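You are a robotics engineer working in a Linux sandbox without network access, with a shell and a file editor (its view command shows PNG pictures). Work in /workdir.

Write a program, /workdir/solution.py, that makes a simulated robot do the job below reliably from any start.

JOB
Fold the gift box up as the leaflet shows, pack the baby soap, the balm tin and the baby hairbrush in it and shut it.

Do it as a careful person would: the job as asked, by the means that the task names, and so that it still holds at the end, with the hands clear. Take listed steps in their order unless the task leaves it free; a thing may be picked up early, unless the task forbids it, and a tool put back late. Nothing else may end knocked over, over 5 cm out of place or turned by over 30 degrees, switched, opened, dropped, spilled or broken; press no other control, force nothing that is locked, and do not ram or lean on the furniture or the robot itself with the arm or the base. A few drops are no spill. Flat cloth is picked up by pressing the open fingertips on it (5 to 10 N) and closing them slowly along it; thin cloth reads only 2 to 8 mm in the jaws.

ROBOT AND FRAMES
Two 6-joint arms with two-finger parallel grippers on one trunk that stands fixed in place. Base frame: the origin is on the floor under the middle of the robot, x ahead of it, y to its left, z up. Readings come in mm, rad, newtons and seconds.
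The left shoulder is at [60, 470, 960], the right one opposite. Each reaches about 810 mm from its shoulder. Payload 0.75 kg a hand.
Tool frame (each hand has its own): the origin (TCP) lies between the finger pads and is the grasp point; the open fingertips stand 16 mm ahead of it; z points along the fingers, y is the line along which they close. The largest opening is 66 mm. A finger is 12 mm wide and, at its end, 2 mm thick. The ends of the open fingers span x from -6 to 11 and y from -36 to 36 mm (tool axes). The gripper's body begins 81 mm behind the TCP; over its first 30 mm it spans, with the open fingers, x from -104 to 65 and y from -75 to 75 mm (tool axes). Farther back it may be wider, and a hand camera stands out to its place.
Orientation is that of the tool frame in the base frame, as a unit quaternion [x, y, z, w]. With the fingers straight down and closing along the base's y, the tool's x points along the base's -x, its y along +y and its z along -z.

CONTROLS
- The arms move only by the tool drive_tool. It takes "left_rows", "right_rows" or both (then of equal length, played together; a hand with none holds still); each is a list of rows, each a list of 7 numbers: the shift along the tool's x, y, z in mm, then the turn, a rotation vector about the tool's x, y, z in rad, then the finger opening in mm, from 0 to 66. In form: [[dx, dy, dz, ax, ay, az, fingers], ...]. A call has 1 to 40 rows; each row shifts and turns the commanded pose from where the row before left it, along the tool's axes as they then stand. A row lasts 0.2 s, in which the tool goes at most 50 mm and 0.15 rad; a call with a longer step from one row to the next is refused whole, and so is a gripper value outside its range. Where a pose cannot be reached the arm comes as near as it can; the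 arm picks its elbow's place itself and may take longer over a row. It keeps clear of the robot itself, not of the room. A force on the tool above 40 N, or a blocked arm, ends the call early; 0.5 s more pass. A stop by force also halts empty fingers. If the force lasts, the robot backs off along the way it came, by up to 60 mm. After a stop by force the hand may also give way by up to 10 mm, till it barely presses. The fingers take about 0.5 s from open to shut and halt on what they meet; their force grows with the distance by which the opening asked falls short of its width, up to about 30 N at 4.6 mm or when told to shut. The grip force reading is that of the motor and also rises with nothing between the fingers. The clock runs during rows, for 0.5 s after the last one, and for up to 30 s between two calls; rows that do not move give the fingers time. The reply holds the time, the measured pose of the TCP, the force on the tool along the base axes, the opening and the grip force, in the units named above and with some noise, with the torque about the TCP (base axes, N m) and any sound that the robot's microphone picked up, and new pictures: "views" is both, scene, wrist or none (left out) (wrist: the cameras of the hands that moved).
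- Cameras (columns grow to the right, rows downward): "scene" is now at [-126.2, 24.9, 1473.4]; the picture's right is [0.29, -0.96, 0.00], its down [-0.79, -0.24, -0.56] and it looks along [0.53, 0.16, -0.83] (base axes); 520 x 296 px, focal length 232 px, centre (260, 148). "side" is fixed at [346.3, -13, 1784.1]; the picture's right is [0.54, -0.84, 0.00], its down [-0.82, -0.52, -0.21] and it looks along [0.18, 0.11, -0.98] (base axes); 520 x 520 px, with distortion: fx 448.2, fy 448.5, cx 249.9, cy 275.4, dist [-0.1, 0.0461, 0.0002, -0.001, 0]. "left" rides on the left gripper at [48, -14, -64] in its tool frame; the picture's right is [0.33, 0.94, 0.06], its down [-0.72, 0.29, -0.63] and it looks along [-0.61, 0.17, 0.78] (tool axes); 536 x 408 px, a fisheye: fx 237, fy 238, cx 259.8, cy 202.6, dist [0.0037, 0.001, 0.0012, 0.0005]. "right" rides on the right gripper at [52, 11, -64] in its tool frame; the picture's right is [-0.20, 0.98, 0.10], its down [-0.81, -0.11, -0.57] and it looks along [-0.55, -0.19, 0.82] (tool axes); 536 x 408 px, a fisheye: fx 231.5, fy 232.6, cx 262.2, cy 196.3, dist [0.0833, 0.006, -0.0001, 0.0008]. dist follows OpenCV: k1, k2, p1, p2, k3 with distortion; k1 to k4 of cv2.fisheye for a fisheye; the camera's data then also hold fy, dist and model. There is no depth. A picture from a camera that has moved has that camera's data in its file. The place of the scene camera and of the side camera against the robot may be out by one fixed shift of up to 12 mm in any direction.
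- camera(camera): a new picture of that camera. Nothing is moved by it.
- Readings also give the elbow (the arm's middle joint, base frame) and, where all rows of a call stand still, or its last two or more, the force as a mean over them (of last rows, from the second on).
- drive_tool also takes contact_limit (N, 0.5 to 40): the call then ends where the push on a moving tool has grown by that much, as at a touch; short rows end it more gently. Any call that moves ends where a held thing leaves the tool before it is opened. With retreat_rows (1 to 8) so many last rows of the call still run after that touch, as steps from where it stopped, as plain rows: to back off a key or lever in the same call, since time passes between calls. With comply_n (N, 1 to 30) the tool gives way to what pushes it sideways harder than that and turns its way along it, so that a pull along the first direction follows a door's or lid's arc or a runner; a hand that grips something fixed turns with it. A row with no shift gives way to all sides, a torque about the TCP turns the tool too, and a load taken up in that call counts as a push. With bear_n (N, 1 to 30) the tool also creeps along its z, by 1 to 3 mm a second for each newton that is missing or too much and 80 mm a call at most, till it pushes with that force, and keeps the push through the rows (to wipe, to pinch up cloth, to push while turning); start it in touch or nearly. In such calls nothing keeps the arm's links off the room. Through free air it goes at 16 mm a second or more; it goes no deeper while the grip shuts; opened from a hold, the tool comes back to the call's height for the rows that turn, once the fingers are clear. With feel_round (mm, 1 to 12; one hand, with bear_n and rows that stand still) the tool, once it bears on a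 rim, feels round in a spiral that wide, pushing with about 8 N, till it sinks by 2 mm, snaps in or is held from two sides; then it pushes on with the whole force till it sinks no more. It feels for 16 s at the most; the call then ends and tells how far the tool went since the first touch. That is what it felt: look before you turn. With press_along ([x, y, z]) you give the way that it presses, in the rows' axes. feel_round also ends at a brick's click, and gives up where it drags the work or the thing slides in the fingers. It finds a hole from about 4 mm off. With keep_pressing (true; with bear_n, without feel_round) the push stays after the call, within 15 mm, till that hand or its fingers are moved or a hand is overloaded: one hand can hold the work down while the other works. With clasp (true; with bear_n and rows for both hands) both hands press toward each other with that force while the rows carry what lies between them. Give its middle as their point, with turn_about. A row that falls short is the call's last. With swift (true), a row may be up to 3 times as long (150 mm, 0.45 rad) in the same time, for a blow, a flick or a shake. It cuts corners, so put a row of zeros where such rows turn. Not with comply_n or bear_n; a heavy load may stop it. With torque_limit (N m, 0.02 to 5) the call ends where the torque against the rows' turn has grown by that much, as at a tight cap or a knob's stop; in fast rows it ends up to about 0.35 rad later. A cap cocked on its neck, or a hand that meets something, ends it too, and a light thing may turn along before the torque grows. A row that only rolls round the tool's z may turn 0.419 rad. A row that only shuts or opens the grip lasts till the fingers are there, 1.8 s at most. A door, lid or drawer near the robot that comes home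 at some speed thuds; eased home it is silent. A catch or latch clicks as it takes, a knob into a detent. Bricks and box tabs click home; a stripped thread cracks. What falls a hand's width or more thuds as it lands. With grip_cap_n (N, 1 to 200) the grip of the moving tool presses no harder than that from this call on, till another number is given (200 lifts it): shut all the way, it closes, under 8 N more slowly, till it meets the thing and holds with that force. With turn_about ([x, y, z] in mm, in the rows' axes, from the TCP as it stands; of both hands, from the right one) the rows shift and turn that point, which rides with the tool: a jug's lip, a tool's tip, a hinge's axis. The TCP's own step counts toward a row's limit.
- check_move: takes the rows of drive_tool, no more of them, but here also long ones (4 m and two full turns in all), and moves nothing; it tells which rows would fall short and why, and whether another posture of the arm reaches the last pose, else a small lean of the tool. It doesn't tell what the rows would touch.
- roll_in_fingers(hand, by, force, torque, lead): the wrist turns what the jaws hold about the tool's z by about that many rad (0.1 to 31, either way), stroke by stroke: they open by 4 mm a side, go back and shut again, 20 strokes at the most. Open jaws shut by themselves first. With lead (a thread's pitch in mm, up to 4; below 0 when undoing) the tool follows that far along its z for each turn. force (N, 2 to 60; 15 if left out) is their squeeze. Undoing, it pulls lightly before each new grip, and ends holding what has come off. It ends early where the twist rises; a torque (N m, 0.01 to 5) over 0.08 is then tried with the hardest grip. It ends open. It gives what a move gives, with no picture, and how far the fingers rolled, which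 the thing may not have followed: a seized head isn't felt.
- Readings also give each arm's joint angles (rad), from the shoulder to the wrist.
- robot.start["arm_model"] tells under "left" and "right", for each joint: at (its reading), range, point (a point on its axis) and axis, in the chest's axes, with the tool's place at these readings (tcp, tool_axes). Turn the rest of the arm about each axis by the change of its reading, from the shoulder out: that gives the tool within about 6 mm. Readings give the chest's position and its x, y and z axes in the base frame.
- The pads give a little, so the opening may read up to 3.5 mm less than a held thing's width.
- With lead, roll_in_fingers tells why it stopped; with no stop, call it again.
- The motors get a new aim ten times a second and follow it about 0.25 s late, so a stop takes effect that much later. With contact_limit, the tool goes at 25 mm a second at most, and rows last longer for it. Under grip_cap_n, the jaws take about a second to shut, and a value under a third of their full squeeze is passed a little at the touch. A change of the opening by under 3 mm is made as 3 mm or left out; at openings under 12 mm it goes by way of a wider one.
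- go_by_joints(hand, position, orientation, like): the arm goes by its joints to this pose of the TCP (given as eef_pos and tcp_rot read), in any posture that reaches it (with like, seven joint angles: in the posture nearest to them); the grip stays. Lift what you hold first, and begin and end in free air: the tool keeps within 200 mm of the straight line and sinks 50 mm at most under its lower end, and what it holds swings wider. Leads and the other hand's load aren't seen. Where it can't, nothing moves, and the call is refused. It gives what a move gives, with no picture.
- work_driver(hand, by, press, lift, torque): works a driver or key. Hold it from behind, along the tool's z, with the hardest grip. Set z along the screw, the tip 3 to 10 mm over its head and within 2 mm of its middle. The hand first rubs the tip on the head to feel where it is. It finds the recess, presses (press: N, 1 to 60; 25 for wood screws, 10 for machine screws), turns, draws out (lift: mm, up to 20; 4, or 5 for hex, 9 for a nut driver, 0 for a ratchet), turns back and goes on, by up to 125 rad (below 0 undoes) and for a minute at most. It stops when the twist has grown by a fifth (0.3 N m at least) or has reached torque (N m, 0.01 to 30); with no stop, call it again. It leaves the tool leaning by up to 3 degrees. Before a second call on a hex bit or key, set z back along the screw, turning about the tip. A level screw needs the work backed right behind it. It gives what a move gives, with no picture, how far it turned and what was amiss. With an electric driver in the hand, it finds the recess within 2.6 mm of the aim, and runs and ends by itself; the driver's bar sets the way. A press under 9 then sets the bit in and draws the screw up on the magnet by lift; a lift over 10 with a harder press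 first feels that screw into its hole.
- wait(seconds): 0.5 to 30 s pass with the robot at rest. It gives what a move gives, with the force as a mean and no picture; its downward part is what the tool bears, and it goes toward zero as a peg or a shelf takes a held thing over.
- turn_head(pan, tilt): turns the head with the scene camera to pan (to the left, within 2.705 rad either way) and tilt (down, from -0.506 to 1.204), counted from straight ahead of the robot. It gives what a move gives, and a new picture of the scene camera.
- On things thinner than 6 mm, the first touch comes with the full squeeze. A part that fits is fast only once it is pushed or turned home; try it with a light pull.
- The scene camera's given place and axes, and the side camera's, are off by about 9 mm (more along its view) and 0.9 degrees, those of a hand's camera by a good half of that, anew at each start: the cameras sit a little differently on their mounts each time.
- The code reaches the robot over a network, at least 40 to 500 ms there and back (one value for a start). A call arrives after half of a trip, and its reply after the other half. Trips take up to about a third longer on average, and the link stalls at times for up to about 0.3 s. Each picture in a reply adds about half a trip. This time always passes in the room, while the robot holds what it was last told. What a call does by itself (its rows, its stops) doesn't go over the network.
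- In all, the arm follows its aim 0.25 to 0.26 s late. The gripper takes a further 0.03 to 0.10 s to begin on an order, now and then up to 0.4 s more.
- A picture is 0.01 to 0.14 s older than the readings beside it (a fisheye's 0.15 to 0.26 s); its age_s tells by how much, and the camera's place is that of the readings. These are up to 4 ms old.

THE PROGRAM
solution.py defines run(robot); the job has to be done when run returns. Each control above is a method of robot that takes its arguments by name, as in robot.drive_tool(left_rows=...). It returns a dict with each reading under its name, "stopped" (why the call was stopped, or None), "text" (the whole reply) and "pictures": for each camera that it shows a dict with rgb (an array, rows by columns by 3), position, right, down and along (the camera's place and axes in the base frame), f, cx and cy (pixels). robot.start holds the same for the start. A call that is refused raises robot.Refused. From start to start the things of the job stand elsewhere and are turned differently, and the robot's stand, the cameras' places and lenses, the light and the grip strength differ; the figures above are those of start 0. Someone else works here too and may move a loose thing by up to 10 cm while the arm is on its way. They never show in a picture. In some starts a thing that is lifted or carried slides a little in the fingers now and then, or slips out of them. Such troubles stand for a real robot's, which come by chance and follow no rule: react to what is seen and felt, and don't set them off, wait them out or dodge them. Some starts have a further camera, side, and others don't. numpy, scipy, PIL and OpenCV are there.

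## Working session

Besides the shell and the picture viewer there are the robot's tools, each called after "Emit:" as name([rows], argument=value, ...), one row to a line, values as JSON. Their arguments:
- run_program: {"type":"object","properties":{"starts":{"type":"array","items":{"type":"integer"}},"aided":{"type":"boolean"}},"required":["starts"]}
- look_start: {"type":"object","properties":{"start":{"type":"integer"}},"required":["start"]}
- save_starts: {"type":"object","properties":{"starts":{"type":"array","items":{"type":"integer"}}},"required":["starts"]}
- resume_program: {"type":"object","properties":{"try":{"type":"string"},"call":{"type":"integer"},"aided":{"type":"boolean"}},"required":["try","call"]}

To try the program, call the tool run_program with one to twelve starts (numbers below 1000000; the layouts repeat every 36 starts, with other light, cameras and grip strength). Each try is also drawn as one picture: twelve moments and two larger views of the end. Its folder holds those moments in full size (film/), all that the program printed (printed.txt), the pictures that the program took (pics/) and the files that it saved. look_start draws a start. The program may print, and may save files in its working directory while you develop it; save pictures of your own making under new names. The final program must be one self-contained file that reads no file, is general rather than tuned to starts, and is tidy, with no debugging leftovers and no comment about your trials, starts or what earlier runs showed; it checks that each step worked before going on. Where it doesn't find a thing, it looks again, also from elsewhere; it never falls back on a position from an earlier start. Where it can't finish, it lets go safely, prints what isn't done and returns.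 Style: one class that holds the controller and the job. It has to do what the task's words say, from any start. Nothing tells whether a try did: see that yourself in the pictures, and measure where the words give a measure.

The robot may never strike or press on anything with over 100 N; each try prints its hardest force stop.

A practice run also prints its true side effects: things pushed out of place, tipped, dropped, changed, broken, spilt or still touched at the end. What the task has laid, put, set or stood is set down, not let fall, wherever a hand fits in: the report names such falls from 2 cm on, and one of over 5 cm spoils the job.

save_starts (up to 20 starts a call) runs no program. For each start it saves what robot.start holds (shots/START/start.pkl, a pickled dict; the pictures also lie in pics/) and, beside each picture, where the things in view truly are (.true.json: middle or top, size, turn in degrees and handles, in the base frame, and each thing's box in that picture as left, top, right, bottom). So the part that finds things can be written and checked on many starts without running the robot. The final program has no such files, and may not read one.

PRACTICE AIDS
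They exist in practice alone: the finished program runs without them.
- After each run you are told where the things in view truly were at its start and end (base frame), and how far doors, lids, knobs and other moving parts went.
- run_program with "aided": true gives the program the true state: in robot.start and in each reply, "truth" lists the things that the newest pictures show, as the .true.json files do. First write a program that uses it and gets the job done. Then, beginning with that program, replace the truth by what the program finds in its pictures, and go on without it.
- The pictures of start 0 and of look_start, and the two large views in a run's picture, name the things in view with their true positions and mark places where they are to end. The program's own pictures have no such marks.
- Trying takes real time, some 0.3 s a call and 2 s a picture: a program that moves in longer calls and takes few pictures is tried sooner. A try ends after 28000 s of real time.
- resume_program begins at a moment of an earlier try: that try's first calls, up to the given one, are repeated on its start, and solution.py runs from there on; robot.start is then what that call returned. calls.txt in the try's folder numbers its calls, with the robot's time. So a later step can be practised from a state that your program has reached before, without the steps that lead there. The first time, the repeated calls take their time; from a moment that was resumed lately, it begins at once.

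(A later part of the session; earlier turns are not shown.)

```bash
cd /workdir && cat src/e_fold.py
```

```text
    # ---- Folding

    def hold_down(self, arm, hold, force):
        """Press shut fingers on something; tell by how much it lies higher than believed."""
        above, down = hold
        self.reach(arm, above)
        self.move({arm: [Way(down.tip + 7 * Z, down.rot)]})
        self.settle(arm, within=2.5)
        self.move({arm: [down._replace(push=-min(force, 9) * Z)]}, pace=4)
        higher = np.clip(self.miss(arm)[2], -3, 4) * Z
        self.move({arm: [shifted(down, higher)._replace(push=-force * Z)]})
        return higher

    def here(self, arm):
        tip, rot = self.fingertips(arm)
        return Way(self.in_box(tip), spin(Z, -self.pose[3]) @ rot, self.grip[arm])

    def withdraw(self, *arms, by=70.0):
        """Ease off where the hands are, then lift them."""
        self.move({arm: [shifted(self.here(arm), lift * Z) for lift in (0, 10, by)] for arm in arms})
        if min(self.miss(arm)[2] for arm in arms) < -28:
            raise Setback("a finger is caught")

    def plan_bite(self, name, _):
        middle, out, width, places, _ = FLAT_FOLDS[name]
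        stages, options = [(width - 62, -2, 66), (-35, BITE_TILT, 50), (-44, 25, 20)], []
        if self.tipped():
            stages.append((-35, RELEASE_TILT, 66))
        for place, sway, roll in product(places, (-36, -27, -15, 0, 15, 27, 36), (-90, 90)):
            jaws = Jaws(middle + place * np.cross(Z, out), out, pointing(bearing(-out), 0, sway, roll))
            ways = [astride(jaws, *at) for at in stages]
            if self.borne(jaws.crease + (width - 62) * out):
                options.append(((sway / 15) ** 2 + (place / 70) ** 2, [shifted(ways[0], 70 * Z), *ways], jaws))
        return self.choose(options, self.standing(but=[name]))

    def heel(self, arm, jaws):
        """How far out from the crease the inner finger stands."""
        here = self.here(arm)
        across = here.rot[:, 1] * np.sign(here.rot[:, 1] @ jaws.out)
        return (here.tip - self.opening(arm) / 2 * across - jaws.crease) @ jaws.out

    def opening(self, arm):
        return self.reading[arm + "_grip_width"]

    def press_on(self, arm, force):
        """The push to ask for, so that a hand that presses down goes on with this force."""
        return (self.push[arm][2] - 0.6 * (force - self.reading[arm + "_force"][2])) * Z

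    def pry(self, arm, jaws, width, harder):
        """Lift a flat panel's edge by friction. The jaws stop short of the panel's width, so that it cannot buckle."""
        for tilt, cap in ((-2.6, 9), (0.5, 11), (6, 13), (15, 14), (24, 14), (BITE_TILT, 13)):
            way = astride(jaws, self.heel(arm, jaws), tilt, self.opening(arm) - 3 * (tilt < 0))
            way = way._replace(grip=width - 1, push=self.press_on(arm, BITE_PRESS) - 3 * jaws.out)
            self.move({arm: [way] * (4 if tilt < 0 else 1)}, pace=0.7 if tilt > 1 else 1.5, grip_cap_n=cap + harder)
            if self.opening(arm) < width + 0.5:
                return

    def roll_over(self, arm, jaws, edge, angle, goal):
        """Take the edge of a panel that stands at an angle farther round, but not beyond a goal."""
        low = angle <= 30
        steps = [(1, 9)] + ([(10, 11), (22, 12), (BITE_TILT, 12)] if low else [(15, 16)] + [(BITE_TILT, 20)] * 2)
        if angle > 50:
            steps.append((min(BITE_TILT, 185 - goal), 20))
        for n, (tilt, cap) in enumerate(steps):
            heel, opening = self.heel(arm, jaws), self.opening(arm)
            if low and opening < edge + 0.5:
                return
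            at_goal = -heel * np.sin(np.radians(goal)) / np.sin(np.radians(goal - BITE_TILT))
            least = max(opening - 13, 19, at_goal - 3, (edge + 1) * low)
            way = astride(jaws, heel, tilt, max(least, opening - np.interp(angle, (20, 45), (0 if n else 3, 13))))
            way = way._replace(grip=least, push=self.press_on(arm, BITE_PRESS + 1))
            self.move({arm: [way] * (1 if n else 4)}, pace=np.interp(angle, (5, 25), (1.2, 3)), grip_cap_n=cap)

    def bite(self, plan, name, tries):
        """With one finger pressing beside the crease, push a panel's edge with the other and roll it over."""
        (_, arm, (_, _, jaws)), fold = plan, FLAT_FOLDS[name]
        angle = min(self.angles[name] + (name == "inner wall") * self.angles["wall top"], fold.overbend - 63)
        edge, height = fold.width * np.cos(np.radians(angle)) + angle / 30, fold.width * np.sin(np.radians(angle))
        level = astride(jaws, max(edge - 62, -fold.width - 2), -2.6 if angle < 6 else 1, 66)
        self.park(OTHER[arm])
        self.reach(arm, shifted(level, 70 * Z))
        self.move({arm: [shifted(level, (6 + height) * Z)]})
        self.settle(arm)
        if height > 3:
            self.move({arm: [shifted(level, 5 * Z)]}, pace=15)
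        self.move({arm: [level, level._replace(push=-BITE_PRESS * Z)]}, pace=3)
        if angle < 6:
            self.pry(arm, jaws, fold.width, 1.5 * (tries % 4))
        else:
            self.roll_over(arm, jaws, edge, angle, fold.overbend)
        across = spin(Z, -self.pose[3]) @ self.fingertips(arm, self.aim[arm])[1][:, 1]
        heel, tilt = self.heel(arm, jaws), np.degrees(np.arctan(across[2] / (across @ jaws.out)))
        spanned = (self.opening(arm) + heel * np.cos(np.radians(tilt))) / fold.width
        self.bent[name] = max(self.bent[name], tilt + np.degrees(np.arccos(np.clip(spanned, -1, 1))))
        ways = [astride(jaws, heel, tilt, wider)._replace(push=-10 * Z) for wider in np.r_[self.opening(arm):66:5, 66]]
        if self.tipped():                                     # the least pull on the edge would rock the box
            ways.append(astride(jaws, heel, RELEASE_TILT, 66)._replace(push=-10 * Z))
        self.move({arm: [ways[0]._replace(grip=self.grip[arm]), *ways]})
        self.withdraw(arm)

    def plan_side(self, side, overbend):
        crease, out, options = PANELS[side].hinge, unit(PANELS[side].hinge), []
        sweep = np.r_[self.angles[side] - 14, np.linspace(self.angles[side], 140, 7), np.linspace(140, overbend, 3)[1:]]
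        for y, (rot, cost) in product((-35, 0, 35), zip(ANY_TURNS, ANY_COSTS)):
            against = max(0, rot[:, 2] @ out)                 # a thin fingertip that meets the wall like a chisel digs in
            if against < 0.3 and abs(rot[:, 1] @ unit(out + 1.73 * Z)) < 0.55:
                ends, ways = np.vstack([finger_section(rot, Z, 15), finger_section(rot, Z, -5)]) * [1, 0, 1], []
                for angle, a in zip(sweep, np.radians(sweep)):
                    radial, ahead = np.cos(a) * out + np.sin(a) * Z, np.cos(a) * Z - np.sin(a) * out
                    corner = ends[(ends @ ahead).argmax()]    # the flank meets the wall's edge, or the tip its face
                    tip = crease + y * Y + (47 if corner[2] > 10 else 39) * radial - CARD / 2 * ahead - corner
                    ways.append(Way(tip, rot, 0.0, np.interp(angle, (138, 155), (6, 17)) * ahead * bool(ways)))
                ways = [shifted(ways[0], 13 * out + 50 * Z), shifted(ways[0], 13 * out), *ways[1:]]
                cost += 8 * against + abs(y) / 50 + max(0, -(ends @ out).min() - 10) / 2
                options.append((cost, ways[:2] + ways[4::3], ways))
        spots = [(-out[0] * x, y) for x, y in product((5, 40), (-55, 0, 55))]
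        return self.pair(options, [side], lambda arm: self.holds(arm, spots))

    def fold_side(self, plan, *_):
        """Sweep a half-raised side wall far over, while the other hand holds the floor down."""
        _, arm, (_, _, ways), hold = plan
        self.park(arm)
        self.hold_down(OTHER[arm], hold, 18)
        self.reach(arm, ways[0])
        self.settle(arm, within=2.5)
        self.move({arm: ways[1:2]}, pace=15)
        self.settle(arm, within=2.5, tries=2)
        self.move({arm: ways[2:-3]}, pace=7)
        self.track(arm, ways[-3:] + ways[-1:])
        self.move({arm: [way._replace(push=ZERO) for way in ways[-3:-8:-1]]}, pace=8)
        self.withdraw(arm, by=55)
        self.withdraw(OTHER[arm])

    def plan_ear(self, name, overbend):
        side = PANELS[name].parent
        (up, inward), out = self.side_axes(side), unit(PANELS[name].hinge)
        crease, options = PANELS[side].hinge + PANELS[name].hinge + 29 * up, []
        sweep = np.radians(np.linspace(self.angles[name] - 18, overbend, 10))
        for rot, cost in zip(ANY_TURNS, ANY_COSTS):
            ends = np.vstack([finger_section(rot, up, 18), finger_section(rot, up, -5)])
            ways = []
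            for a in sweep:
                radial, ahead = np.cos(a) * out + np.sin(a) * inward, np.cos(a) * inward - np.sin(a) * out
                tip = crease + (38 - ends.mean(0) @ radial) * radial - ((ends @ ahead).max() + CARD / 2) * ahead
                ways.append(Way(tip, rot, 0.0, 1.4 * ahead * bool(ways)))
            ways = [Way(ways[0].tip + 50 * Z, rot), *ways]
            options.append((cost, ways[:2] + ways[4::3], ways))
        spots = [(0, -out[1] * y) for y in (25, 40, 52)]
        return self.pair(options, [name], lambda arm: self.holds(arm, spots, side), side)

    def fold_ear(self, plan, *_):
        """Sweep an ear far round, while the other hand holds the floor down and props the side wall."""
        _, arm, (_, _, ways), hold = plan
        self.park(arm)
        self.hold_down(OTHER[arm], hold, 10)
        self.reach(arm, ways[0])
        self.settle(arm, within=2.5)
        self.move({arm: ways[1:2]}, pace=15)
        self.move({arm: ways[2:-1]}, pace=7)
        self.track(arm, ways[-1:] * 2, pace=7)
        self.move({arm: [way._replace(push=ZERO) for way in ways[-2:-7:-1]]}, pace=12)
        self.withdraw(arm, by=55)
        self.withdraw(OTHER[arm])

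    def plan_press(self, spots, moving):
        """A hand that comes down with shut fingers across an edge that runs along x, at one of these spots."""
        options = [(cost + 4 * rank, [Way(spot + (overhang(rot) + height) * Z, rot) for height in (45, 0)], None)
                   for rank, spot in enumerate(spots) for rot, cost in zip(ANY_TURNS, ANY_COSTS)
                   if abs(rot[1, 0]) > 0.85 and abs(rot[2, 0]) < 0.1 and self.borne(spot)]
        return self.choose(options, self.standing(but=moving))

    def plan_true(self, side):
        frames, spots = panel_frames(np.zeros(4), self.angles), []
        for ear in EARS[side][::-1]:
            rot, shift = frames[ear]
            edge = shift + rot @ (133.6 * unit(PANELS[side].hinge) + 120 * unit(PANELS[ear].hinge))
            spots.append(np.r_[edge[:2], 45.5])
        return self.plan_press(spots, [side])

    def true_side(self, plan, _):
        """Set a side wall upright by pressing one of its ears down to the floor."""
        _, arm, (_, (above, down), _) = plan
        self.park(OTHER[arm])
        self.reach(arm, above)
        self.move({arm: [shifted(down, 13 * Z)]})
        self.settle(arm)
        self.move({arm: [down._replace(push=-2 * Z)]}, pace=3)
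        self.withdraw(arm)

    def plan_front(self, path):
        """A hand that takes its leading fingertip along a path round the front crease, and one that holds the box."""
        options = []
        for x, sway, roll in product((-35, 0, 35), (-32, -16, 0, 16, 32), (-90, 90)):
            ways = []
            for y, z, lean, grip, *push in path:
                rot = turn(X, lean) @ pointing(90, 0, sway, roll)
                tip = PANELS["front wall"].hinge + [x, y, z + overhang(rot)] - grip / 2 * turn(X, lean) @ Y
                ways.append(Way(tip, rot, grip, np.r_[0, push]))
            ways = [shifted(ways[0], 60 * Z), *ways]
            options.append(((sway / 22) ** 2 + (x / 50) ** 2, ways[-1::-2], ways))
        spots = [spot for spot in product((-45, -25, 0, 25, 45), (10, 35, 55)) if np.hypot(*spot) < 65]
        return self.pair(options, FRONT, lambda arm: [h for h in self.holds(arm, spots) if h[1][0].rot[2, 2] < -0.78])

    def begin_front(self, plan, force):
        _, arm, (_, _, ways), hold = plan
        self.park(arm)
        self.hold_down(OTHER[arm], hold, force)
        self.reach(arm, ways[0])
        self.move({arm: ways[1:2]})
        self.settle(arm, within=2)
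        return arm, ways[2:]

    def front_edge(self):
        rot, shift = panel_frames(np.zeros(4), self.angles)["inner wall"]
        return (shift + rot @ [0, -195, 0] - PANELS["front wall"].hinge)[1:]

    def plan_rise(self):
        y, z = self.front_edge()
        below = min(z - 1.5, 12)
        path = [(y - 14, z - below, 28, 0, 0, 0), (y - 1, z - below, 28, 0, 4, 0)]
        for a in np.radians(np.arange(bearing([-y, z]) + 14, 108, 12)):
            path.append((-94 * np.cos(a) - 1, 94 * np.sin(a) - below, 28, 0, np.interp(a, (0.4, 1), (4.5, 2)), 0))
        return self.plan_front(path)

    def raise_front(self, plan):
        """Take the inner wall's edge on a fingertip round the front crease."""
        arm, ways = self.begin_front(plan, 16)
        for way in ways:
            self.track(arm, [way])
        self.move({arm: [shifted(way, 15 * Z)._replace(push=ZERO) for way in ways[-2:-5:-1]]})
        self.withdraw(arm, by=40)
        self.withdraw(OTHER[arm])

    def plan_roll(self, tries):
        """The wall's top crease folds only under a push close to it: the closer, the more the inner wall is bent."""
        low = np.interp(self.angles["wall top"] + self.angles["inner wall"], (15, 35, 70), (1, 5, 6)) + tries
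        arc, height = np.radians(np.linspace(self.angles["front wall"] + 8, 86, 4)), 66 - low
        path = [(min(self.front_edge()[0], -40) - 16, height * np.sin(arc[0]), 30, 44, 0, 0)]
        path += [(-height * np.cos(a), height * np.sin(a), 30, 44, 2, 0) for a in arc]
        path += [(y - n * low / 3, z - low, lean, grip, ahead + low / 2, down)
                 for n, (y, z, lean, grip, ahead, down) in enumerate(TUCK_PATH[:3])]
        return self.plan_front(path + TUCK_PATH[3:])

    def roll_front(self, plan, _):
        """One finger takes the inner wall over the ears and down, while the other backs the front wall."""
        arm, ways = self.begin_front(plan, 17)
        for way in ways:
            self.track(arm, [way])
            self.check_free(arm)
        for grip in (19, 13, 7, 0):
            way = shifted(ways[-1], (max(grip + 4, 9) - ways[-1].grip) / 2 * Y)
            self.move({arm: [way._replace(grip=grip, push=ZERO)] * 3})
        base = self.here(arm)
        self.move({arm: [base._replace(push=-9 * Y)] * 2})
        for grip in (13, 17, 21, 25):
            way = shifted(base, -(grip - 8.4) / 2 * Y)._replace(grip=grip, push=-9 * Y)
            self.move({arm: [way] * 3})
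        for force in range(8, -7, -1):
            self.move({arm: [way._replace(push=-force * Y)] * 8})
        self.move({arm: [self.here(arm)._replace(grip=66.0)] * 4}, grip_cap_n=FIRM)
        self.withdraw(arm)
        self.withdraw(OTHER[arm])

    def plan_home(self, x, y, _):
        return self.plan_press([np.array([x, y, WALL + CARD])], [*FRONT, "back wall"])

    def press_home(self, plan, _x, _y, most):
        """Press on the top of the box: on the rolled wall, so that its tabs go into their slots, or on the lid."""
        _, arm, (_, (above, down), _) = plan
        self.park(OTHER[arm])
        self.hold_down(arm, (above, down), 5)
        for force in (*range(5, most, 7), most):
            self.move({arm: [down._replace(push=-force * Z)]})
        self.withdraw(arm)

    # ---- The lid

    def plan_tip(self):
        sweep = np.r_[np.linspace(self.angles["floor"] + self.angles["back wall"], 93, 12), np.linspace(84, 38, 7)]
        forces, options = np.r_[np.full(13, 10), 9, 8, 7, 6, 5, 3], []
        frames = [panel_frames(np.zeros(4), {"floor": angle})["floor"] for angle in sweep]
        for lean, sway, roll in product((25, 38, 50), range(-36, 37, 12), (90, -90, 180)):
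            ways = []
            for angle, force, (axes, shift) in zip(sweep, forces, frames):
                rot = turn(X, np.interp(angle, (0, 90), (33, lean))) @ pointing(90, 0, sway, roll)
                tip = shift + axes @ [0, -93.1 - abs(axes[:, 1] @ rot[:, :2]) @ [4.85, 1.56], 17]
                ways.append(Way(tip, rot, 0.0, axes @ [0, force, force / 10]))
            start, end = (Way(ways[k].tip - by * frames[k][0][:, 1], ways[k].rot) for k, by in ((0, 9), (-1, 15)))
            ways = [shifted(start, [0, -20, 60]), start, *ways, end]
            options.append(((sway / 25) ** 2 + abs(lean - 38) / 15 + (roll == 180), ways[:2] + ways[4::3], ways))
        holds = {}
        for arm in ARMS:                                      # the way in has to be free before the tray is tipped
            ways_in = [(cost, [shifted(down, -by * down.rot[:, 2]) for by in (65, 45)], down)
                       for cost, (_, down), _ in self.holds(arm, [(0, 128)])]
            holds[arm] = [(cost, [ways[0], down], None)
                          for _, (cost, ways, down), _ in self.rate(arm, ways_in, self.standing())]
        angles, self.angles = self.angles, self.angles | {"floor": 90, "back wall": 0}
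        try:
            return self.pair(options, ["floor"], holds.get)
        finally:
            self.angles = angles

    def tip_tray(self, plan):
        """Fold the back crease by tipping the tray onto its held back wall, and work the crease until it has set.

        The tray then stays half up, so that the lid still lies flat for its wings and flap to be folded.
        """
        arm, ways = self.begin_front(plan, 18)
        up, down = ways[:12], ways[12:-1]
        self.move({arm: [ways[0]._replace(push=ZERO), ways[0]]}, pace=4)
        for part in (up[1:3], up[3:7], up[7:], down):
            self.move({arm: part}, pace=8)
            self.check_free(arm)
        for part in [down[::-1] + up[-1:], down] * 11:
            self.move({arm: part}, pace=13)
            self.check_free(arm)
        self.move({arm: ways[-1:]}, pace=2)
        self.withdraw(arm, by=40)
        self.withdraw(OTHER[arm])

    def plan_wing(self, name):
        axes, shift = panel_frames(np.zeros(4), self.angles)["lid"]
        out, options = unit(PANELS[name].hinge), []
        for y, lean, sway, roll in product((207, 240), range(0, 46, 9), (13, 19), (0, 180)):
            rot = turn(X, lean) @ pointing(90, 0, -sway * out[0], roll)
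            grasp = Way(shift + axes @ (77 * out + [0, y, 22]), rot, 36.0)
            options.append((20 * (1 + rot[:, 2] @ axes[:, 2]), [shifted(grasp, -55 * rot[:, 2]), grasp], None))
        return self.choose(options, self.standing(but=[name]))

    def bend_wing(self, plan, _):
        """Pinch a wing with slanted fingers, so that it comes to rest leaning in and will pass the side wall."""
        _, arm, (_, (above, grasp), _) = plan
        self.park(OTHER[arm])
        self.reach(arm, above)
        self.settle(arm, within=2.5)
        self.move({arm: [grasp]}, pace=15)
        self.shut_on(arm, grasp, 12)
        self.move({arm: [grasp] * 3 + [above]}, pace=15, grip_cap_n=FIRM)

    def behind_lid(self, rot, back, lid):
        """The way that has shut fingers against the lid's far edge or its outer face."""
        axes, shift = panel_frames(np.zeros(4), {"back wall": back, "lid": lid})["lid"]
        edge, inward = shift + axes @ [0, 315.9, 0], axes[:, 2]
        tip = edge - np.interp(back + lid, *(LOW_PUSH if self.angles["lid"] > 18 else HIGH_PUSH)) * axes[:, 1]
        if back + lid < 90:
            below = min(25, edge[2] - overhang(rot) - 2)
            tip = edge - below * Z - finger_section(rot, Z, below)[:, 1].min() * Y
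        depth = ((tip - edge + finger_section(rot, Z, -9)) @ inward).max() + CARD / 2
        return Way(tip - max(depth, 0) * inward, rot, 0.0, 1.2 * inward)

    @staticmethod
    def tucks():
        """Options for a finger that first bars the box's way, and then takes the flap's edge in over the front wall."""
        rot, shift = panel_frames(np.zeros(4), {"back wall": 90, "lid": 70, "flap": 60})["flap"]
        edge, options = shift + rot @ (356 * Y), []
        for sway, (roll, lean) in product((-30, -15, 0, 15, 30), ((180, 22), (90, 27), (-90, 27))):
            rot, low = (turn(X, angle) @ pointing(90, 0, sway, roll) for angle in (lean, 47))
            face = finger_section(rot, Z, 14)[:, 1].max()
            start, end = edge - [0, face + 9, 14], np.array([0, -77 - face, WALL + 5 + overhang(rot)])
            barring = Way(np.array([0, -96 - finger_section(low, Z, -9)[:, 1].max(), 22]), low)
            ways = [Way(start + [0, -45, 25], rot), Way(end, rot, 0.0, 4 * Y), barring,
                    Way(start, rot), Way(start + 9 * Y, rot, 0.0, 2 * Y)]
            options.append(((sway / 22) ** 2 + (abs(roll) == 90), ways, None))
        return options

    def plan_shut(self):
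        back, lid = min(self.angles["back wall"], 70), min(self.angles["lid"], 50)
        swings, options = np.r_[np.linspace(back + lid, 126, 8), 134, 142, 150, 157, 160, 174, 181], []
        backs = np.interp(swings, (back + lid, min(181, 90 + lid + min(lid, 10))), (back, 90))
        for sway, roll in product((-30, -15, 0, 15, 30), (90, -90)):
            ways = []
            for swing, back in zip(swings, backs):
                tilt = turn(X, -np.interp(swing, (60, 120), (38, 28)))
                way = self.behind_lid(tilt @ pointing(-90, 0, sway, roll), back, swing - back)
                ways.append(shifted(way, 33 * tilt @ Y)._replace(grip=66.0))
            start = shifted(ways[0], 45 * Y)._replace(push=ZERO)
            ways = [shifted(start, 90 * Z), start, *ways]
            options.append(((sway / 22) ** 2, ways[:2] + ways[2::2], ways))
        return self.pair(options, ["back wall"], lambda _: self.tucks())

    def shut_lid(self, plan):
        """One hand swings the lid over; the other holds the box, and then guides the flap in."""
        _, arm, (_, _, ways), (ready, tucked, barring, *approach) = plan
        other = OTHER[arm]
        self.park(arm)
        crest = Way(np.array([0, -88, WALL + CARD / 2 + overhang(ready.rot)]), ready.rot)
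        self.hold_down(other, (shifted(crest, 60 * Z), crest), 14)
        self.move({other: [crest._replace(push=3 * Y - 14 * Z)]})
        self.reach(arm, ways[0])
        self.move({arm: ways[1:2]})
        self.move({arm: ways[2:-7]}, pace=10)
        self.withdraw(other, by=25)
        self.move({other: [ready, shifted(barring, -12 * Y)]})
        self.settle(other, within=2)
        self.move({other: [barring]}, pace=6)
        for way in ways[-7:-2] + ways[-3:-2]:                 # the rear finger comes down behind the back wall
            self.track(arm, [way], pace=10)
            self.check_free(arm)
        self.move({other: [shifted(barring, -40 * Y), ready, approach[0]]})
        self.settle(other, within=2)
        self.move({other: [approach[1], tucked]}, pace=4)
        self.move({arm: [ways[-2]._replace(push=-10 * Z)]}, pace=3)
        self.move({other: [Way(tucked.tip + [0, -20, 8], tucked.rot), ready]})
        self.move({arm: [ways[-1]._replace(push=-16 * Z)]}, pace=3)
        self.move({arm: [shifted(self.here(arm), [0, 10, 10])]})
        self.withdraw(arm)
```

```bash
cd /workdir && cat src/f_slide.py src/g_pack.py src/aid.py
```

```text
    # ---- Sliding the box over the table

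    def plan_stroke(self, arm, spots, step):
        """The best (cost, ways) to press on one of these spots (cost, x, y) and take it through a step of the box's pose."""
        shift, options = step[:3] @ spin(Z, self.pose[3]), []
        for own, *spot in spots:
            stretch = np.linalg.norm(spot - self.in_box(SHOULDER[arm])[:2])
            force = np.interp(stretch, (230, 450), (12, 19))  # an arm is stiffer when drawn in
            for cost, (above, down), _ in self.holds(arm, [spot]):
                tips = [spin(Z, t * step[3]) @ down.tip + t * shift for t in np.linspace(0, 1, 4)]
                pushes = force * (0.5 * unit(np.gradient(tips, axis=0)) - Z)
                if self.borne(tips[-1]):
                    ways = [Way(tip, down.rot, 0.0, push) for tip, push in zip(tips, pushes)]
                    options.append((own + cost, [above, *ways], None))
        rated = self.rate(arm, options, self.standing())
        return (rated[0][0], rated[0][1][1]) if rated else (np.inf, None)

    def plan_slide(self, gap):
        """Strokes that take the box some of the way: of both hands, which can turn it too, or of one."""
        flat, ahead, plans = set(PANELS) - set(self.standing()), unit(gap[:3]) @ spin(Z, self.pose[3]), []
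        ends = {arm: [(n + abs(x) / 50, x, y) for n, (name, y) in enumerate(STROKE_SPOTS[arm]) if name in flat
                      for x in (-50, 0, 50)] for arm in ARMS}
        spots = [np.array([x, y - BALANCE, 0]) for x in (-65, -30, 0, 30, 65)
                 for y in (-55, -20, 15, 50, 68, 116, 170, 230) if y < 90 or "lid" in flat]
        middle = [(abs(np.cross(ahead, spot)[2]) / 8 + np.linalg.norm(spot) / 60 + max(0, -ahead @ spot) / 10,
                   spot[0], spot[1] + BALANCE) for spot in spots]
        for share in (1, 0.7, 0.4):
            both = {arm: self.plan_stroke(arm, ends[arm], share * gap) for arm in ARMS}
            alone = [{arm: self.plan_stroke(arm, middle, share * gap * [1, 1, 0, 0])} for arm in ARMS]
            for own, strokes in [(0, both)] + [(1 + 60 * abs(gap[3]), strokes) for strokes in alone]:
                plans.append((own + 25 * (1 - share) + max(cost for cost, _ in strokes.values()), strokes))
        cost, strokes = min(plans, key=lambda plan: plan[0])
        if np.isinf(cost):
            raise Setback("the box is out of reach")
        return {arm: ways for arm, (_, ways) in strokes.items()}

    def stroke(self, gap):
        strokes = self.plan_slide(gap)
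        for arm, ways in strokes.items():
            higher = self.hold_down(arm, ways[:2], -ways[1].push[2])
            strokes[arm] = [shifted(way, higher) for way in ways[1:]]
        self.move({arm: ways[:1] for arm, ways in strokes.items()})
        self.move(strokes, pace=6)
        self.withdraw(*strokes)

    def plan_tow(self, gap, sink):
        """A hand that takes the tray by a wall through a step of its pose, and down by an angle."""
        shift, options = np.r_[gap[:3] @ spin(Z, self.pose[3]), gap[3]], []
        for share in (1,) if sink else (1, 0.7, 0.4):
            frames = [panel_frames(t * shift, {"floor": self.angles["floor"] - t * sink})["floor"]
                      for t in np.linspace(0, share, 5)]
            for (x, y, heading, most), sway, roll in product(WALL_GRASPS, np.linspace(-1, 1, 7), (90, -90)):
                ways = [Way(at + axes @ [x, y, 33], axes @ pointing(heading, 0, sway * most, roll)) for axes, at in frames]
                ends = [[shifted(ways[k], by * frames[k][0][:, 2])._replace(grip=32.0) for by in (0, 45)] for k in (0, -1)]
                cost = 25 * (1 - share) + abs(x) / 30 + 8 * (1 + ways[2].rot[2, 2])
                options.append((cost, ends[0][::-1] + ways + ends[1], None))
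        return self.choose(options)

    def tow(self, plan, *_):
        """Take a finished wall between the fingers, and the box along."""
        _, arm, (_, (above, around, *ways, _, away), _) = plan
        self.park(OTHER[arm])
        self.reach(arm, above)
        self.settle(arm, within=2.5)
        self.move({arm: [around]}, pace=15)
        self.shut_on(arm, around, 12)
        self.move({arm: [way._replace(push=-2 * Z) for way in ways]}, pace=8)
        self.move({arm: [self.here(arm)._replace(grip=away.grip)] * 3 + [away]}, pace=15, grip_cap_n=FIRM)

    def shove(self, gap):
        if self.rolled():
            gap = np.r_[gap[:3], np.clip(gap[3], -0.5, 0.5)]
            self.tow(self.plan_tow(gap, 0))
            self.pose = self.pose + gap / 2                   # until it is seen
        else:
            self.stroke(gap)

    def slide_box(self, goal, *loose):
        for within in range(12, 40, 4):
            self.clear_way(np.linspace(self.pose, goal, 6))
            self.park_both()
            self.attempt(self.shove, (goal - self.pose) * [1, 1, 0, 1])
            view = self.head_view()
            self.find_box(view, *ROUGH_GUESSES.get(loose, ()))
            self.find_things(view)
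            if np.linalg.norm((goal - self.pose) * [1, 1, 0, 150]) < within:
                return
        raise Setback("the box does not slide as it should")

    def berths(self):
        """Poses in which the box lies safely on the table, clear of the leaflet, and how far from handy each is."""
        yaws = np.radians(range(-30, 46, 15))
        poses = np.array(list(product(range(340, 501, 15), range(-160, 161, 20), [self.pose[2]], yaws)))
        turns = np.swapaxes(spin(Z, poses[:, 3]), 1, 2)
        footing = self.on_table(poses[:, None, :3] + np.array(list(product((-80, 80), (-60, 250), [0]))) @ turns).min(1)
        outline = poses[:, None, :3] + edge_points(edge_ends(np.zeros(4), self.angles))[::7] @ turns
        room = cKDTree(self.leaflet).query(outline, distance_upper_bound=60)[0].min(1)
        costs = np.hypot((poses[:, 0] - 408 - 100 * poses[:, 3]) / 20, (poses[:, 1] - 20) / 35) + 6 * abs(poses[:, 3])
        costs += np.maximum(10 - footing, 0) / 3 + np.maximum(50 - room, 0) / 15 + np.maximum(390 - poses[:, 0], 0) / 12
        able = (footing > -25) & (room > 12)
        return poses[able], costs[able]

    def cost_at(self, pose, step):
        """How hard a step would be with the box in a pose and nothing loose round it."""
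        here, things = self.pose, self.things
        self.pose, self.things = pose, {}
        try:
            return step.plan(*step.details)[0]
        except Setback:
            return np.inf
        finally:
            self.pose, self.things = here, things

    def bring_within_reach(self, step):
        """Slide the box where a step is much easier there than here."""
        poses, costs = self.berths()
        best, goal = self.cost_at(self.pose, step) - 14, None
        costs = costs + np.linalg.norm((poses - self.pose) * [1, 1, 0, 200], axis=1) / 40
        for k in np.argsort(costs)[:400]:
            if costs[k] + 4 >= best:
                break
            if (cost := costs[k] + self.cost_at(poses[k], step)) < best:
                best, goal = cost, poses[k]
        if goal is not None:
            loose = ["floor"] * bool(self.tipped())
            self.slide_box(goal, *loose)
            self.look(*loose)
            if loose and not self.tipped():
                raise Setback("the tray has rocked down")

    # ---- Carrying the loose things

    def adopt(self, name, found, least, believed):
        """Know a thing by the best of these sightings, if it is good enough. One at the believed place needs less."""
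        scores = [score + 0.1 * (believed is not None and np.linalg.norm(thing.centre - believed.centre) < 20)
                  for score, thing in found]
        if max(scores, default=0) > least:
            self.things[name] = found[np.argmax(scores)][1]

    def find_things(self, view):
        """Follow the things on the table in a view of the head, and search for those whose place is not known."""
        for name, thing in list(self.things.items()):
            if name not in self.packed:
                found = self.sightings(view, name, thing.centre, (220, 220), 4, headings(name, 15))
                self.adopt(name, [f for f in found if np.linalg.norm(f[1].centre - thing.centre) < 130], 0.46, thing)
        for name in SIZES:
            if name not in self.things:
                self.search(name)

    def spot(self, view, name, place, least):
        """Whether a hand's view shows a thing at or near a place. The thing is then known as seen there."""
        believed, found = self.things.pop(name, None), []
        for _, rough in self.sightings(view, name, place, (150, 150), 3, headings(name, 10))[:2]:
            found += self.sightings(view, name, rough.centre, (90, 90), 1.5, rough.heading + np.arange(-6, 7, 2))[:1]
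        self.adopt(name, found, least, believed)
        return name in self.things

    def close_look(self, name, place, aside, least):
        centre = self.in_box(place)
        if not self.spot(self.hand_view(centre + aside + 190 * Z, centre + 50 * RING), name, place, least):
            raise Setback(f"no {name} is seen at {place[:2].round()}")

    def search(self, name, *places):
        """Look closely for a thing: at these places, where the head sees something like it, in the box, and all over."""
        middle = np.array([480, 0, self.pose[2]])
        likely = self.sightings(self.head_view(), name, middle, (300, 620), 4, headings(name, 15))[:3]
        all_over = middle + list(product((-150, 80), (-120, 120, -360, 360), [0]))
        places = (*places, *[thing.centre for _, thing in likely], self.pose[:3], *all_over)
        for (aside, least), place in product(SEARCH_PASSES, places):
            if self.attempt(self.close_look, name, place, aside, least + 0.05 * (name == "soap")):
                return
        raise Setback(f"the {name} is not to be found")

    def grasps(self, name):
        """For each hand and each tilt of it, the best (cost, way) to take a thing."""
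        thing, options = self.things[name], []
        centre, heading = self.in_box(thing.centre), thing.heading - np.degrees(self.pose[3])
        along, sways = turn(Z, heading) @ X, (0, 10, 18, 25, 31, 37) if name == "brush" else (0, 8, 14)
        turns = range(0, 360, 30 if name == "tin" else 180)
        for about, lean, sway in product(turns, range(-45, 46, 9), {*sways, *np.negative(sways)}):
            rot = pointing(heading + about, lean, sway)
            height = overhang(rot) + GRIP_WIDTH[name] / 2 * abs(rot[2, 1]) + 2.5 * (name != "brush")
            tip = np.r_[centre[:2], GRIP_HEIGHT[name]] + rot[:, 2] * (height - GRIP_HEIGHT[name]) / rot[2, 2]
            if name == "brush":                               # by the handle, clear of the head's flare
                tip -= (5 + 10 * max(0, -rot[:, 2] @ along)) * along
            grasp = Way(tip, rot, min(66.0, GRIP_WIDTH[name] + 24))
            ways = [drawn_back(grasp), shifted(grasp, 40 * Z), grasp]
            options.append(((lean / 25) ** 2 + (sway / 10) ** 2, ways, (lean, sway)))
        del self.things[name]
        best = {arm: {tilt: (cost, ways[-1]) for cost, (_, ways, tilt), _ in self.rate(arm, options, self.standing())[::-1]}
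                for arm in ARMS}
        self.things[name] = thing
        return best

    def plan_carry(self, name, places, arms=ARMS):
        """The best (cost, arm, grasp, release, thing as laid) that take a thing to one of these places (cost, thing)."""
        grasps, thing, plans = self.grasps(name), self.things.pop(name), []
        places = sorted(places, key=lambda place: place[0])
        for arm in arms:
            near = [place for place in places if np.linalg.norm(place[1].centre - SHOULDER[arm]) < 720]
            options = []
            for (cost, grasp), (own, laid) in product(grasps[arm].values(), near[:60] + near[60::19]):
                rot = turn(Z, laid.heading - thing.heading)
                tip = rot @ (grasp.tip - self.in_box(thing.centre)) + self.in_box(laid.centre)
                release = Way(tip, rot @ grasp.rot, GRIP_WIDTH[name] + 12)
                options.append((cost + own, [shifted(release, 70 * Z), release], (grasp, release, laid)))
            plans += [(cost, arm, *option[2]) for cost, option, _ in self.rate(arm, options, self.standing())[:1]]
        self.things[name] = thing
        if not plans:
            raise Setback(f"the {name} is out of reach")
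        return min(plans, key=lambda plan: plan[0])

    def hover(self, name, places):
        """Bring an open hand over a thing and follow it until it is seen to lie as planned."""
        for _ in range(4):
            _, arm, grasp, _, _ = self.plan_carry(name, places)
            self.park(OTHER[arm])
            self.reach(arm, drawn_back(grasp))
            before = self.things[name].centre
            if not self.spot(self.snap(arm), name, before, 0.52):
                self.search(name, before)
            if np.linalg.norm(self.things[name].centre - before) < 15:
                self.park(OTHER[arm])
                return self.plan_carry(name, places, [arm])
        raise Setback(f"the {name} does not lie still")

    def shut_on(self, arm, way, force):
        """Shut the jaws gently until they stand, easing them off what they bear on."""
        for _ in range(10):
            before = self.opening(arm)
            self.move({arm: [way._replace(grip=0.0)] * 4}, grip_cap_n=force)
            if self.reading[arm + "_force"][2] > 12:
                way = shifted(way, Z)
            elif before - self.opening(arm) < 2:
                break
        return self.opening(arm)

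    def set_down(self, arm, way, lift, width):
        held = way._replace(grip=0.0)
        self.reach(arm, shifted(held, lift))
        self.settle(arm, within=2.5)
        for ways in ([shifted(held, 12 * Z)], [held._replace(push=-1.5 * Z)]):
            if self.opening(arm) < width / 2:
                raise Setback("the thing has slipped out of the fingers")
            self.move({arm: ways}, pace=12)
        self.carrying = None
        self.move({arm: [way._replace(grip=min(66.0, width + 14))] * 3}, grip_cap_n=FIRM)
        self.withdraw(arm, by=80)

    def carry(self, name, places):
        _, arm, grasp, release, laid = self.hover(name, places)
        lift, raised = (72 if self.standing() else 40) * Z, abs(grasp.rot[2, 1]) * (grasp.grip - GRIP_WIDTH[name]) / 2 * Z
        nearer = ZERO
        if abs(grasp.rot[2, 1]) > 0.35:                       # a slanted grip may not last: draw the thing in first
            room = self.room_from([self.pose], outline_of(self.things[name]))
            nearer = -np.clip(room - 10, 0, 40) * unit(grasp.rot[:, 2] * [1, 1, 0])
        self.reach(arm, shifted(grasp, 55 * Z))
        self.move({arm: [shifted(grasp, raised + 28 * Z)]})
        self.settle(arm, within=2)
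        self.move({arm: [shifted(grasp, raised)]}, pace=10)
        width = self.shut_on(arm, grasp._replace(push=-1.5 * Z), GENTLE)
        del self.things[name]
        self.packed.discard(name)
        if not -13 < width - GRIP_WIDTH[name] < 8:
            raise Setback(f"the {name} is not in the hand")
        self.carrying = arm
        try:
            self.move({arm: [shifted(grasp, nearer + by)._replace(grip=0.0) for by in (ZERO, 15 * Z, lift)]}, pace=15)
            self.set_down(arm, release, lift, width)
        except Setback:
            if self.carrying and self.shut_on(arm, self.here(arm), GENTLE) > width / 2:
                self.withdraw(arm, by=40)
                self.set_down(arm, grasp, lift, width)
            raise
        finally:
            self.carrying = None
        self.things[name] = laid

    def places(self, name, centres, turns):
        """A thing as it would lie at these centres and headings, its outlines, and its room from the other things."""
        size = np.array(SIZES[name])
        laid = [Thing(centre + size[2] / 2 * Z, heading, size) for centre, heading in product(centres, turns)]
        outlines = np.array([outline_of(thing)[::2] for thing in laid])
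        gaps = [distance_to(thing, outlines) for other, thing in self.things.items() if other != name]
        return laid, outlines, np.min([cKDTree(self.leaflet).query(outlines)[0], *gaps], axis=(0, 2))

    def room_from(self, poses, points):
        """How far points are from the box in any of these poses, with its tray down."""
        angles = self.angles | {"floor": 0}
        return np.min([card_distance(points, panel_frames(pose, angles)) for pose in poses], axis=(0, -1))

    def places_aside(self, name, poses):
        """Free places on the table; the better the clearer of these poses of the box and the nearer the right hand."""
        centres = level_grid(np.array([470, -250, self.pose[2] - 1]), (220, 280), 20).reshape(-1, 3)
        laid, outlines, room = self.places(name, centres[self.on_table(centres) > 35], range(0, 360, 45))
        edge, in_way = self.on_table(outlines).min(1), self.room_from(poses, outlines)
        costs = crowding(edge) + crowding(room - 5) + crowding(self.room_from([self.pose], outlines) - 5)
        costs += np.interp(in_way, (20, 28, 70), (40, 6, 0))
        costs += np.linalg.norm(outlines.mean(1)[:, :2] - [400, -360], axis=1) / 40
        return [place for place in zip(costs, laid) if np.isfinite(place[0])]

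    def clear_way(self, poses, room=14):
        """Put aside what would lie close to the box in these poses."""
        for _ in range(8):
            in_way = [name for name, thing in self.things.items()
                      if name not in self.contents() and self.room_from(poses, outline_of(thing)) < room]
            if not in_way:
                return
            name = min(in_way, key=lambda name: self.things[name].centre[1])
            self.attempt(self.carry, name, self.places_aside(name, poses))
            self.find_things(self.head_view())
        raise Setback("there is no room for the box")

    def inset(self, outlines):
        """How far outlines lie within the part of the floor that the wings and the flap leave free, along x and y."""
        return (FREE_FLOOR[1] - abs(self.in_box(outlines)[..., :2] - FREE_FLOOR[0])).min(-2)

    def places_inside(self, name):
        """Free places in the box; the better the farther in a corner, while there is more to pack."""
        grid = level_grid(np.r_[FREE_FLOOR[0], CARD / 2], (56, 56), 4).reshape(-1, 3)
        turns = np.degrees(self.pose[3]) + np.arange(0, 360, 30 if name == "tin" else 90)
        laid, outlines, room = self.places(name, self.pose[:3] + grid @ spin(Z, self.pose[3]).T, turns)
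        inset, more = self.inset(outlines), len(SIZES) - len(self.packed | {name})
        costs = np.where(inset.min(1) < 0, np.inf, crowding(2 * room - 5) + more * inset.sum(1) / 4)
        return [place for place in zip(costs, laid) if np.isfinite(place[0])]

    def plan_pack(self, _):
        corner = [(cost, [Way(np.full(3, 45.0), rot)], None) for rot, cost in zip(ANY_TURNS, ANY_COSTS)]
        return self.choose(corner, self.standing(), ["right"])

    def pack(self, _, name):
        """Take a thing into the box, or nearer to the right hand where no hand reaches both."""
        if name not in self.things:
            self.search(name)
        aside = [(cost + 60, laid) for cost, laid in self.places_aside(name, [self.pose])]
        self.carry(name, self.places_inside(name) + aside)

    def lying_inside(self, slack):
        return {name for name, thing in self.things.items() if self.inset(outline_of(thing)).min() > -slack}

    def contents(self):
        return self.packed | self.lying_inside(40) if self.rolled() else self.packed

    def check_contents(self):
        """See whether the things that should be in the open box lie well there."""
        inside = [name for name in SIZES if name in self.contents()]
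        if inside and self.lid_slope() < 70:
            view = self.hand_view(200 * Z, 70 * RING)
            self.things = {name: thing for name, thing in self.things.items() if name not in inside}
            for name in 2 * inside:                           # each stands out better once the others are known
                if name not in self.things:
                    self.spot(view, name, self.pose[:3], 0.56)
            for name in inside:
                if name not in self.things:
                    self.search(name, self.pose[:3])
            self.packed = {name for name in SIZES if name in self.lying_inside(11 + 2 * self.tries[f"pack the {name}"])}

import pickle, time, copy, builtins, glob
np.set_printoptions(precision=2, suppress=True, linewidth=200)
class Logged:
    def __init__(s, robot): s.robot=robot; s.start=robot.start; s.Refused=robot.Refused; s.log=[dict(tag='start',r=robot.start)]; s.base=0
    def __getattr__(s, name):
        def call(**k):
            r=getattr(s.robot,name)(**k); s.log.append(dict(tag=name,r=r))
            if name=='drive_tool':
                if r['stopped']: print('   !',s.base+len(s.log)-1,r['stopped'][11:].replace('the force on the tool passed its limit at ','').split(';')[0].split('(the')[0])
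                for l in r['text'].split('\n'):
                    if 'reach' in l or 'heard' in l: print('   !',s.base+len(s.log)-1,l[:160])
            return r
        return call
def tname(n): return n[9:].replace('lid wing','wing').replace('lid flap','flap')
def short(n): return ''.join(w[0] for w in n.split()) if ' ' in n else n
I=lambda a,f='%.0f':','.join(f%x for x in a)
NAMES=dict(soap='baby soap',tin='balm tin',brush='baby hairbrush')
class Aided(GiftBoxJob):
    verbose=False;cheat=False
    def __init__(s, robot, resume=None):
        super().__init__(Logged(robot));s.T={}
        if resume:
            L=pickle.load(open(glob.glob(f'/workdir/runs/{resume[0]}*')[0]+'/log.pkl','rb'))
            s.restore([e for e in L if e.get('call')==resume[1]][-1]);s.robot.base=resume[1]
            for e in L: s.lens.update({n:{k:v for k,v in p.items() if k!='rgb'} for n,p in e['r'].get('pictures',{}).items()})
    def restore(s,e):
        s.__dict__.update(copy.deepcopy(e['state']));s.bent=e['state'].get('bent',Counter());s.cost=[0];s.things={k:Thing(*t) for k,t in s.things.items()}
    def n(s): return s.robot.base+len(s.robot.log)-1
    def state(s): return {**copy.deepcopy({k:v for k,v in s.__dict__.items() if k not in('robot','things','blind','verbose','cheat','loud','last_step')}),'blind':dict(s.blind),'things':{k:tuple(t) for k,t in s.things.items()}}
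    def mark(s, tag): s.robot.log[-1].update(mark=tag,call=s.n(),state=s.state())
    def snap(s,name):
        v=super().snap(name)
        if name=='scene': s.T={}
        s.T.update({t['name']:t for t in s.robot.log[-1]['r'].get('truth') or []});return v
    def move(s,ways,*a,**k):
        super().move(ways,*a,**k)
        if s.verbose:
            T={}
            for c in [*ways,'scene']: T.update({t['name']:t for t in s.robot.camera(camera=c).get('truth') or []})
            R=spin(Z,s.pose[3])
            print('  ',s.n(),*[f"{a[0]}:({I(s.tip_in_box(a))}) m({I(s.miss(a))}) F({I(np.array(s.reading[a+'_force'])@R)}) w{s.opening(a):.0f}" for a in ways],*[f"{short(tname(n))}={t['now']:.0f}" for n,t in sorted(T.items()) if 'now' in t and abs(t['now']-s.angles[tname(n)])>3])
    def calibrate(s,*a):
        super().calibrate(*a);b=s.T.get('gift box',{'centre':s.pose[:3]})
        print(s.n(),'cal',I(s.pose*[1,1,1,57.3]),'err',I(s.pose[:3]-b['centre']),*[I(np.degrees(s.offsets[a]),'%.1f')+' '+I(s.shift[a]) for a in ARMS],'cpu %.0f'%time.process_time());s.mark('cal')
    def look(s,*a): s.was=s.pose.copy();return super().look(*a)
    def measure(s,views,poses,moved):
        s.robot.log[-1].update(before=s.state(),moved=moved,views=[(v.name,v.picture,v.joints) for v in views]);p=s.was;A=dict(s.angles)
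        super().measure(views,poses,moved);T={tname(n):t['now'] for n,t in s.T.items() if 'now' in t}
        if s.angles['floor']>5 and 'back wall' in T: T['floor']=T.pop('back wall')
        print(s.n(),'look',*(['d('+I((s.pose-p)*[1,1,1,57.3])+')'] if abs((s.pose-p)*[1,1,1,150]).max()>3 else []),*[f"{short(n)}={a:.0f}"+(f"/{T[n]:.0f}" if abs(T.get(n,a)-a)>1.5 else '') for n,a in s.angles.items() if abs(T.get(n,a)-a)>3 or abs(a-A[n])>3 or n in moved[:1]])
        if s.cheat: s.angles.update(T)
        s.mark('look')
    def spot(s,view,name,*a):
        s.robot.log[-1].setdefault('spots',[]).append((s.state(),(view.name,view.picture,view.joints),name,a));ok=super().spot(view,name,*a);t=s.things.get(name);T=s.T.get(NAMES[name]);b=s.T.get('gift box')
        print(s.n(),'see',name,t and I([*t.centre[:2],t.heading]),'%.2f'%s.last,t and T and b and 'err '+I([*(s.in_box(t.centre)-(np.array(T['centre'])-b['centre'])@spin(Z,s.pose[3]))[:2],(t.heading-T['yaw']+180)%360-180][:2+(name!='tin')]) or '');return ok
    def adopt(s,name,found,*a):
        s.last=max([0]+[f[0] for f in found]);b=s.things.get(name);super().adopt(name,found,*a)
        if b and np.linalg.norm(s.things[name].centre-b.centre)>25: print(s.n(),'head sees',name,'moved to',I(s.things[name].centre[:2]),'%.2f'%s.last)
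    def carry(s,name,places):
        super().carry(name,places);t=s.things[name];print(s.n(),'laid',name,I([*t.centre[:2],t.heading]));s.mark('laid')
    def plan_slide(s,gap):
        r=super().plan_slide(gap);print(s.n(),'slide from',I(s.pose*[1,1,1,57.3]),'gap',I(gap*[1,1,1,57.3]),*[a[0]+'('+I(w[1].tip[:2])+')%.0f'%np.linalg.norm(w[-1].tip-w[1].tip) for a,w in r.items()]);s.mark('slide');return r
    def plan_tow(s,gap,sink):
        r=super().plan_tow(gap,sink);sink or print(s.n(),'tow from',I(s.pose*[1,1,1,57.3]),'gap',I(gap*[1,1,1,57.3]),'%.0f'%r[0],r[1]);return r
    def do(s,step):
        p=step.plan
        def plan(*a):
            r=p(*a);s.cost=r[:2];return r
        if s.last_step and s.tries[s.last_step[0]]>s.last_step[1]: raise SystemError('halt')
        s.verbose=any(w in step.title for w in s.loud)
        try: super().do(step._replace(plan=plan))
        finally: s.verbose=False;print(s.n(),step.title.replace('fold the ',''),'%.0f'%s.cost[0],*s.cost[1:],end=': ')
    cost=[0];loud=();last_step=None
    def save(s): print('end',s.n(),'cpu %.0f'%time.process_time());pickle.dump(s.robot.log,open('log.pkl','wb'))
_out=open('out.txt','w')
def print(*a,**k): builtins.print(*a,**k,file=_out,flush=True)
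```

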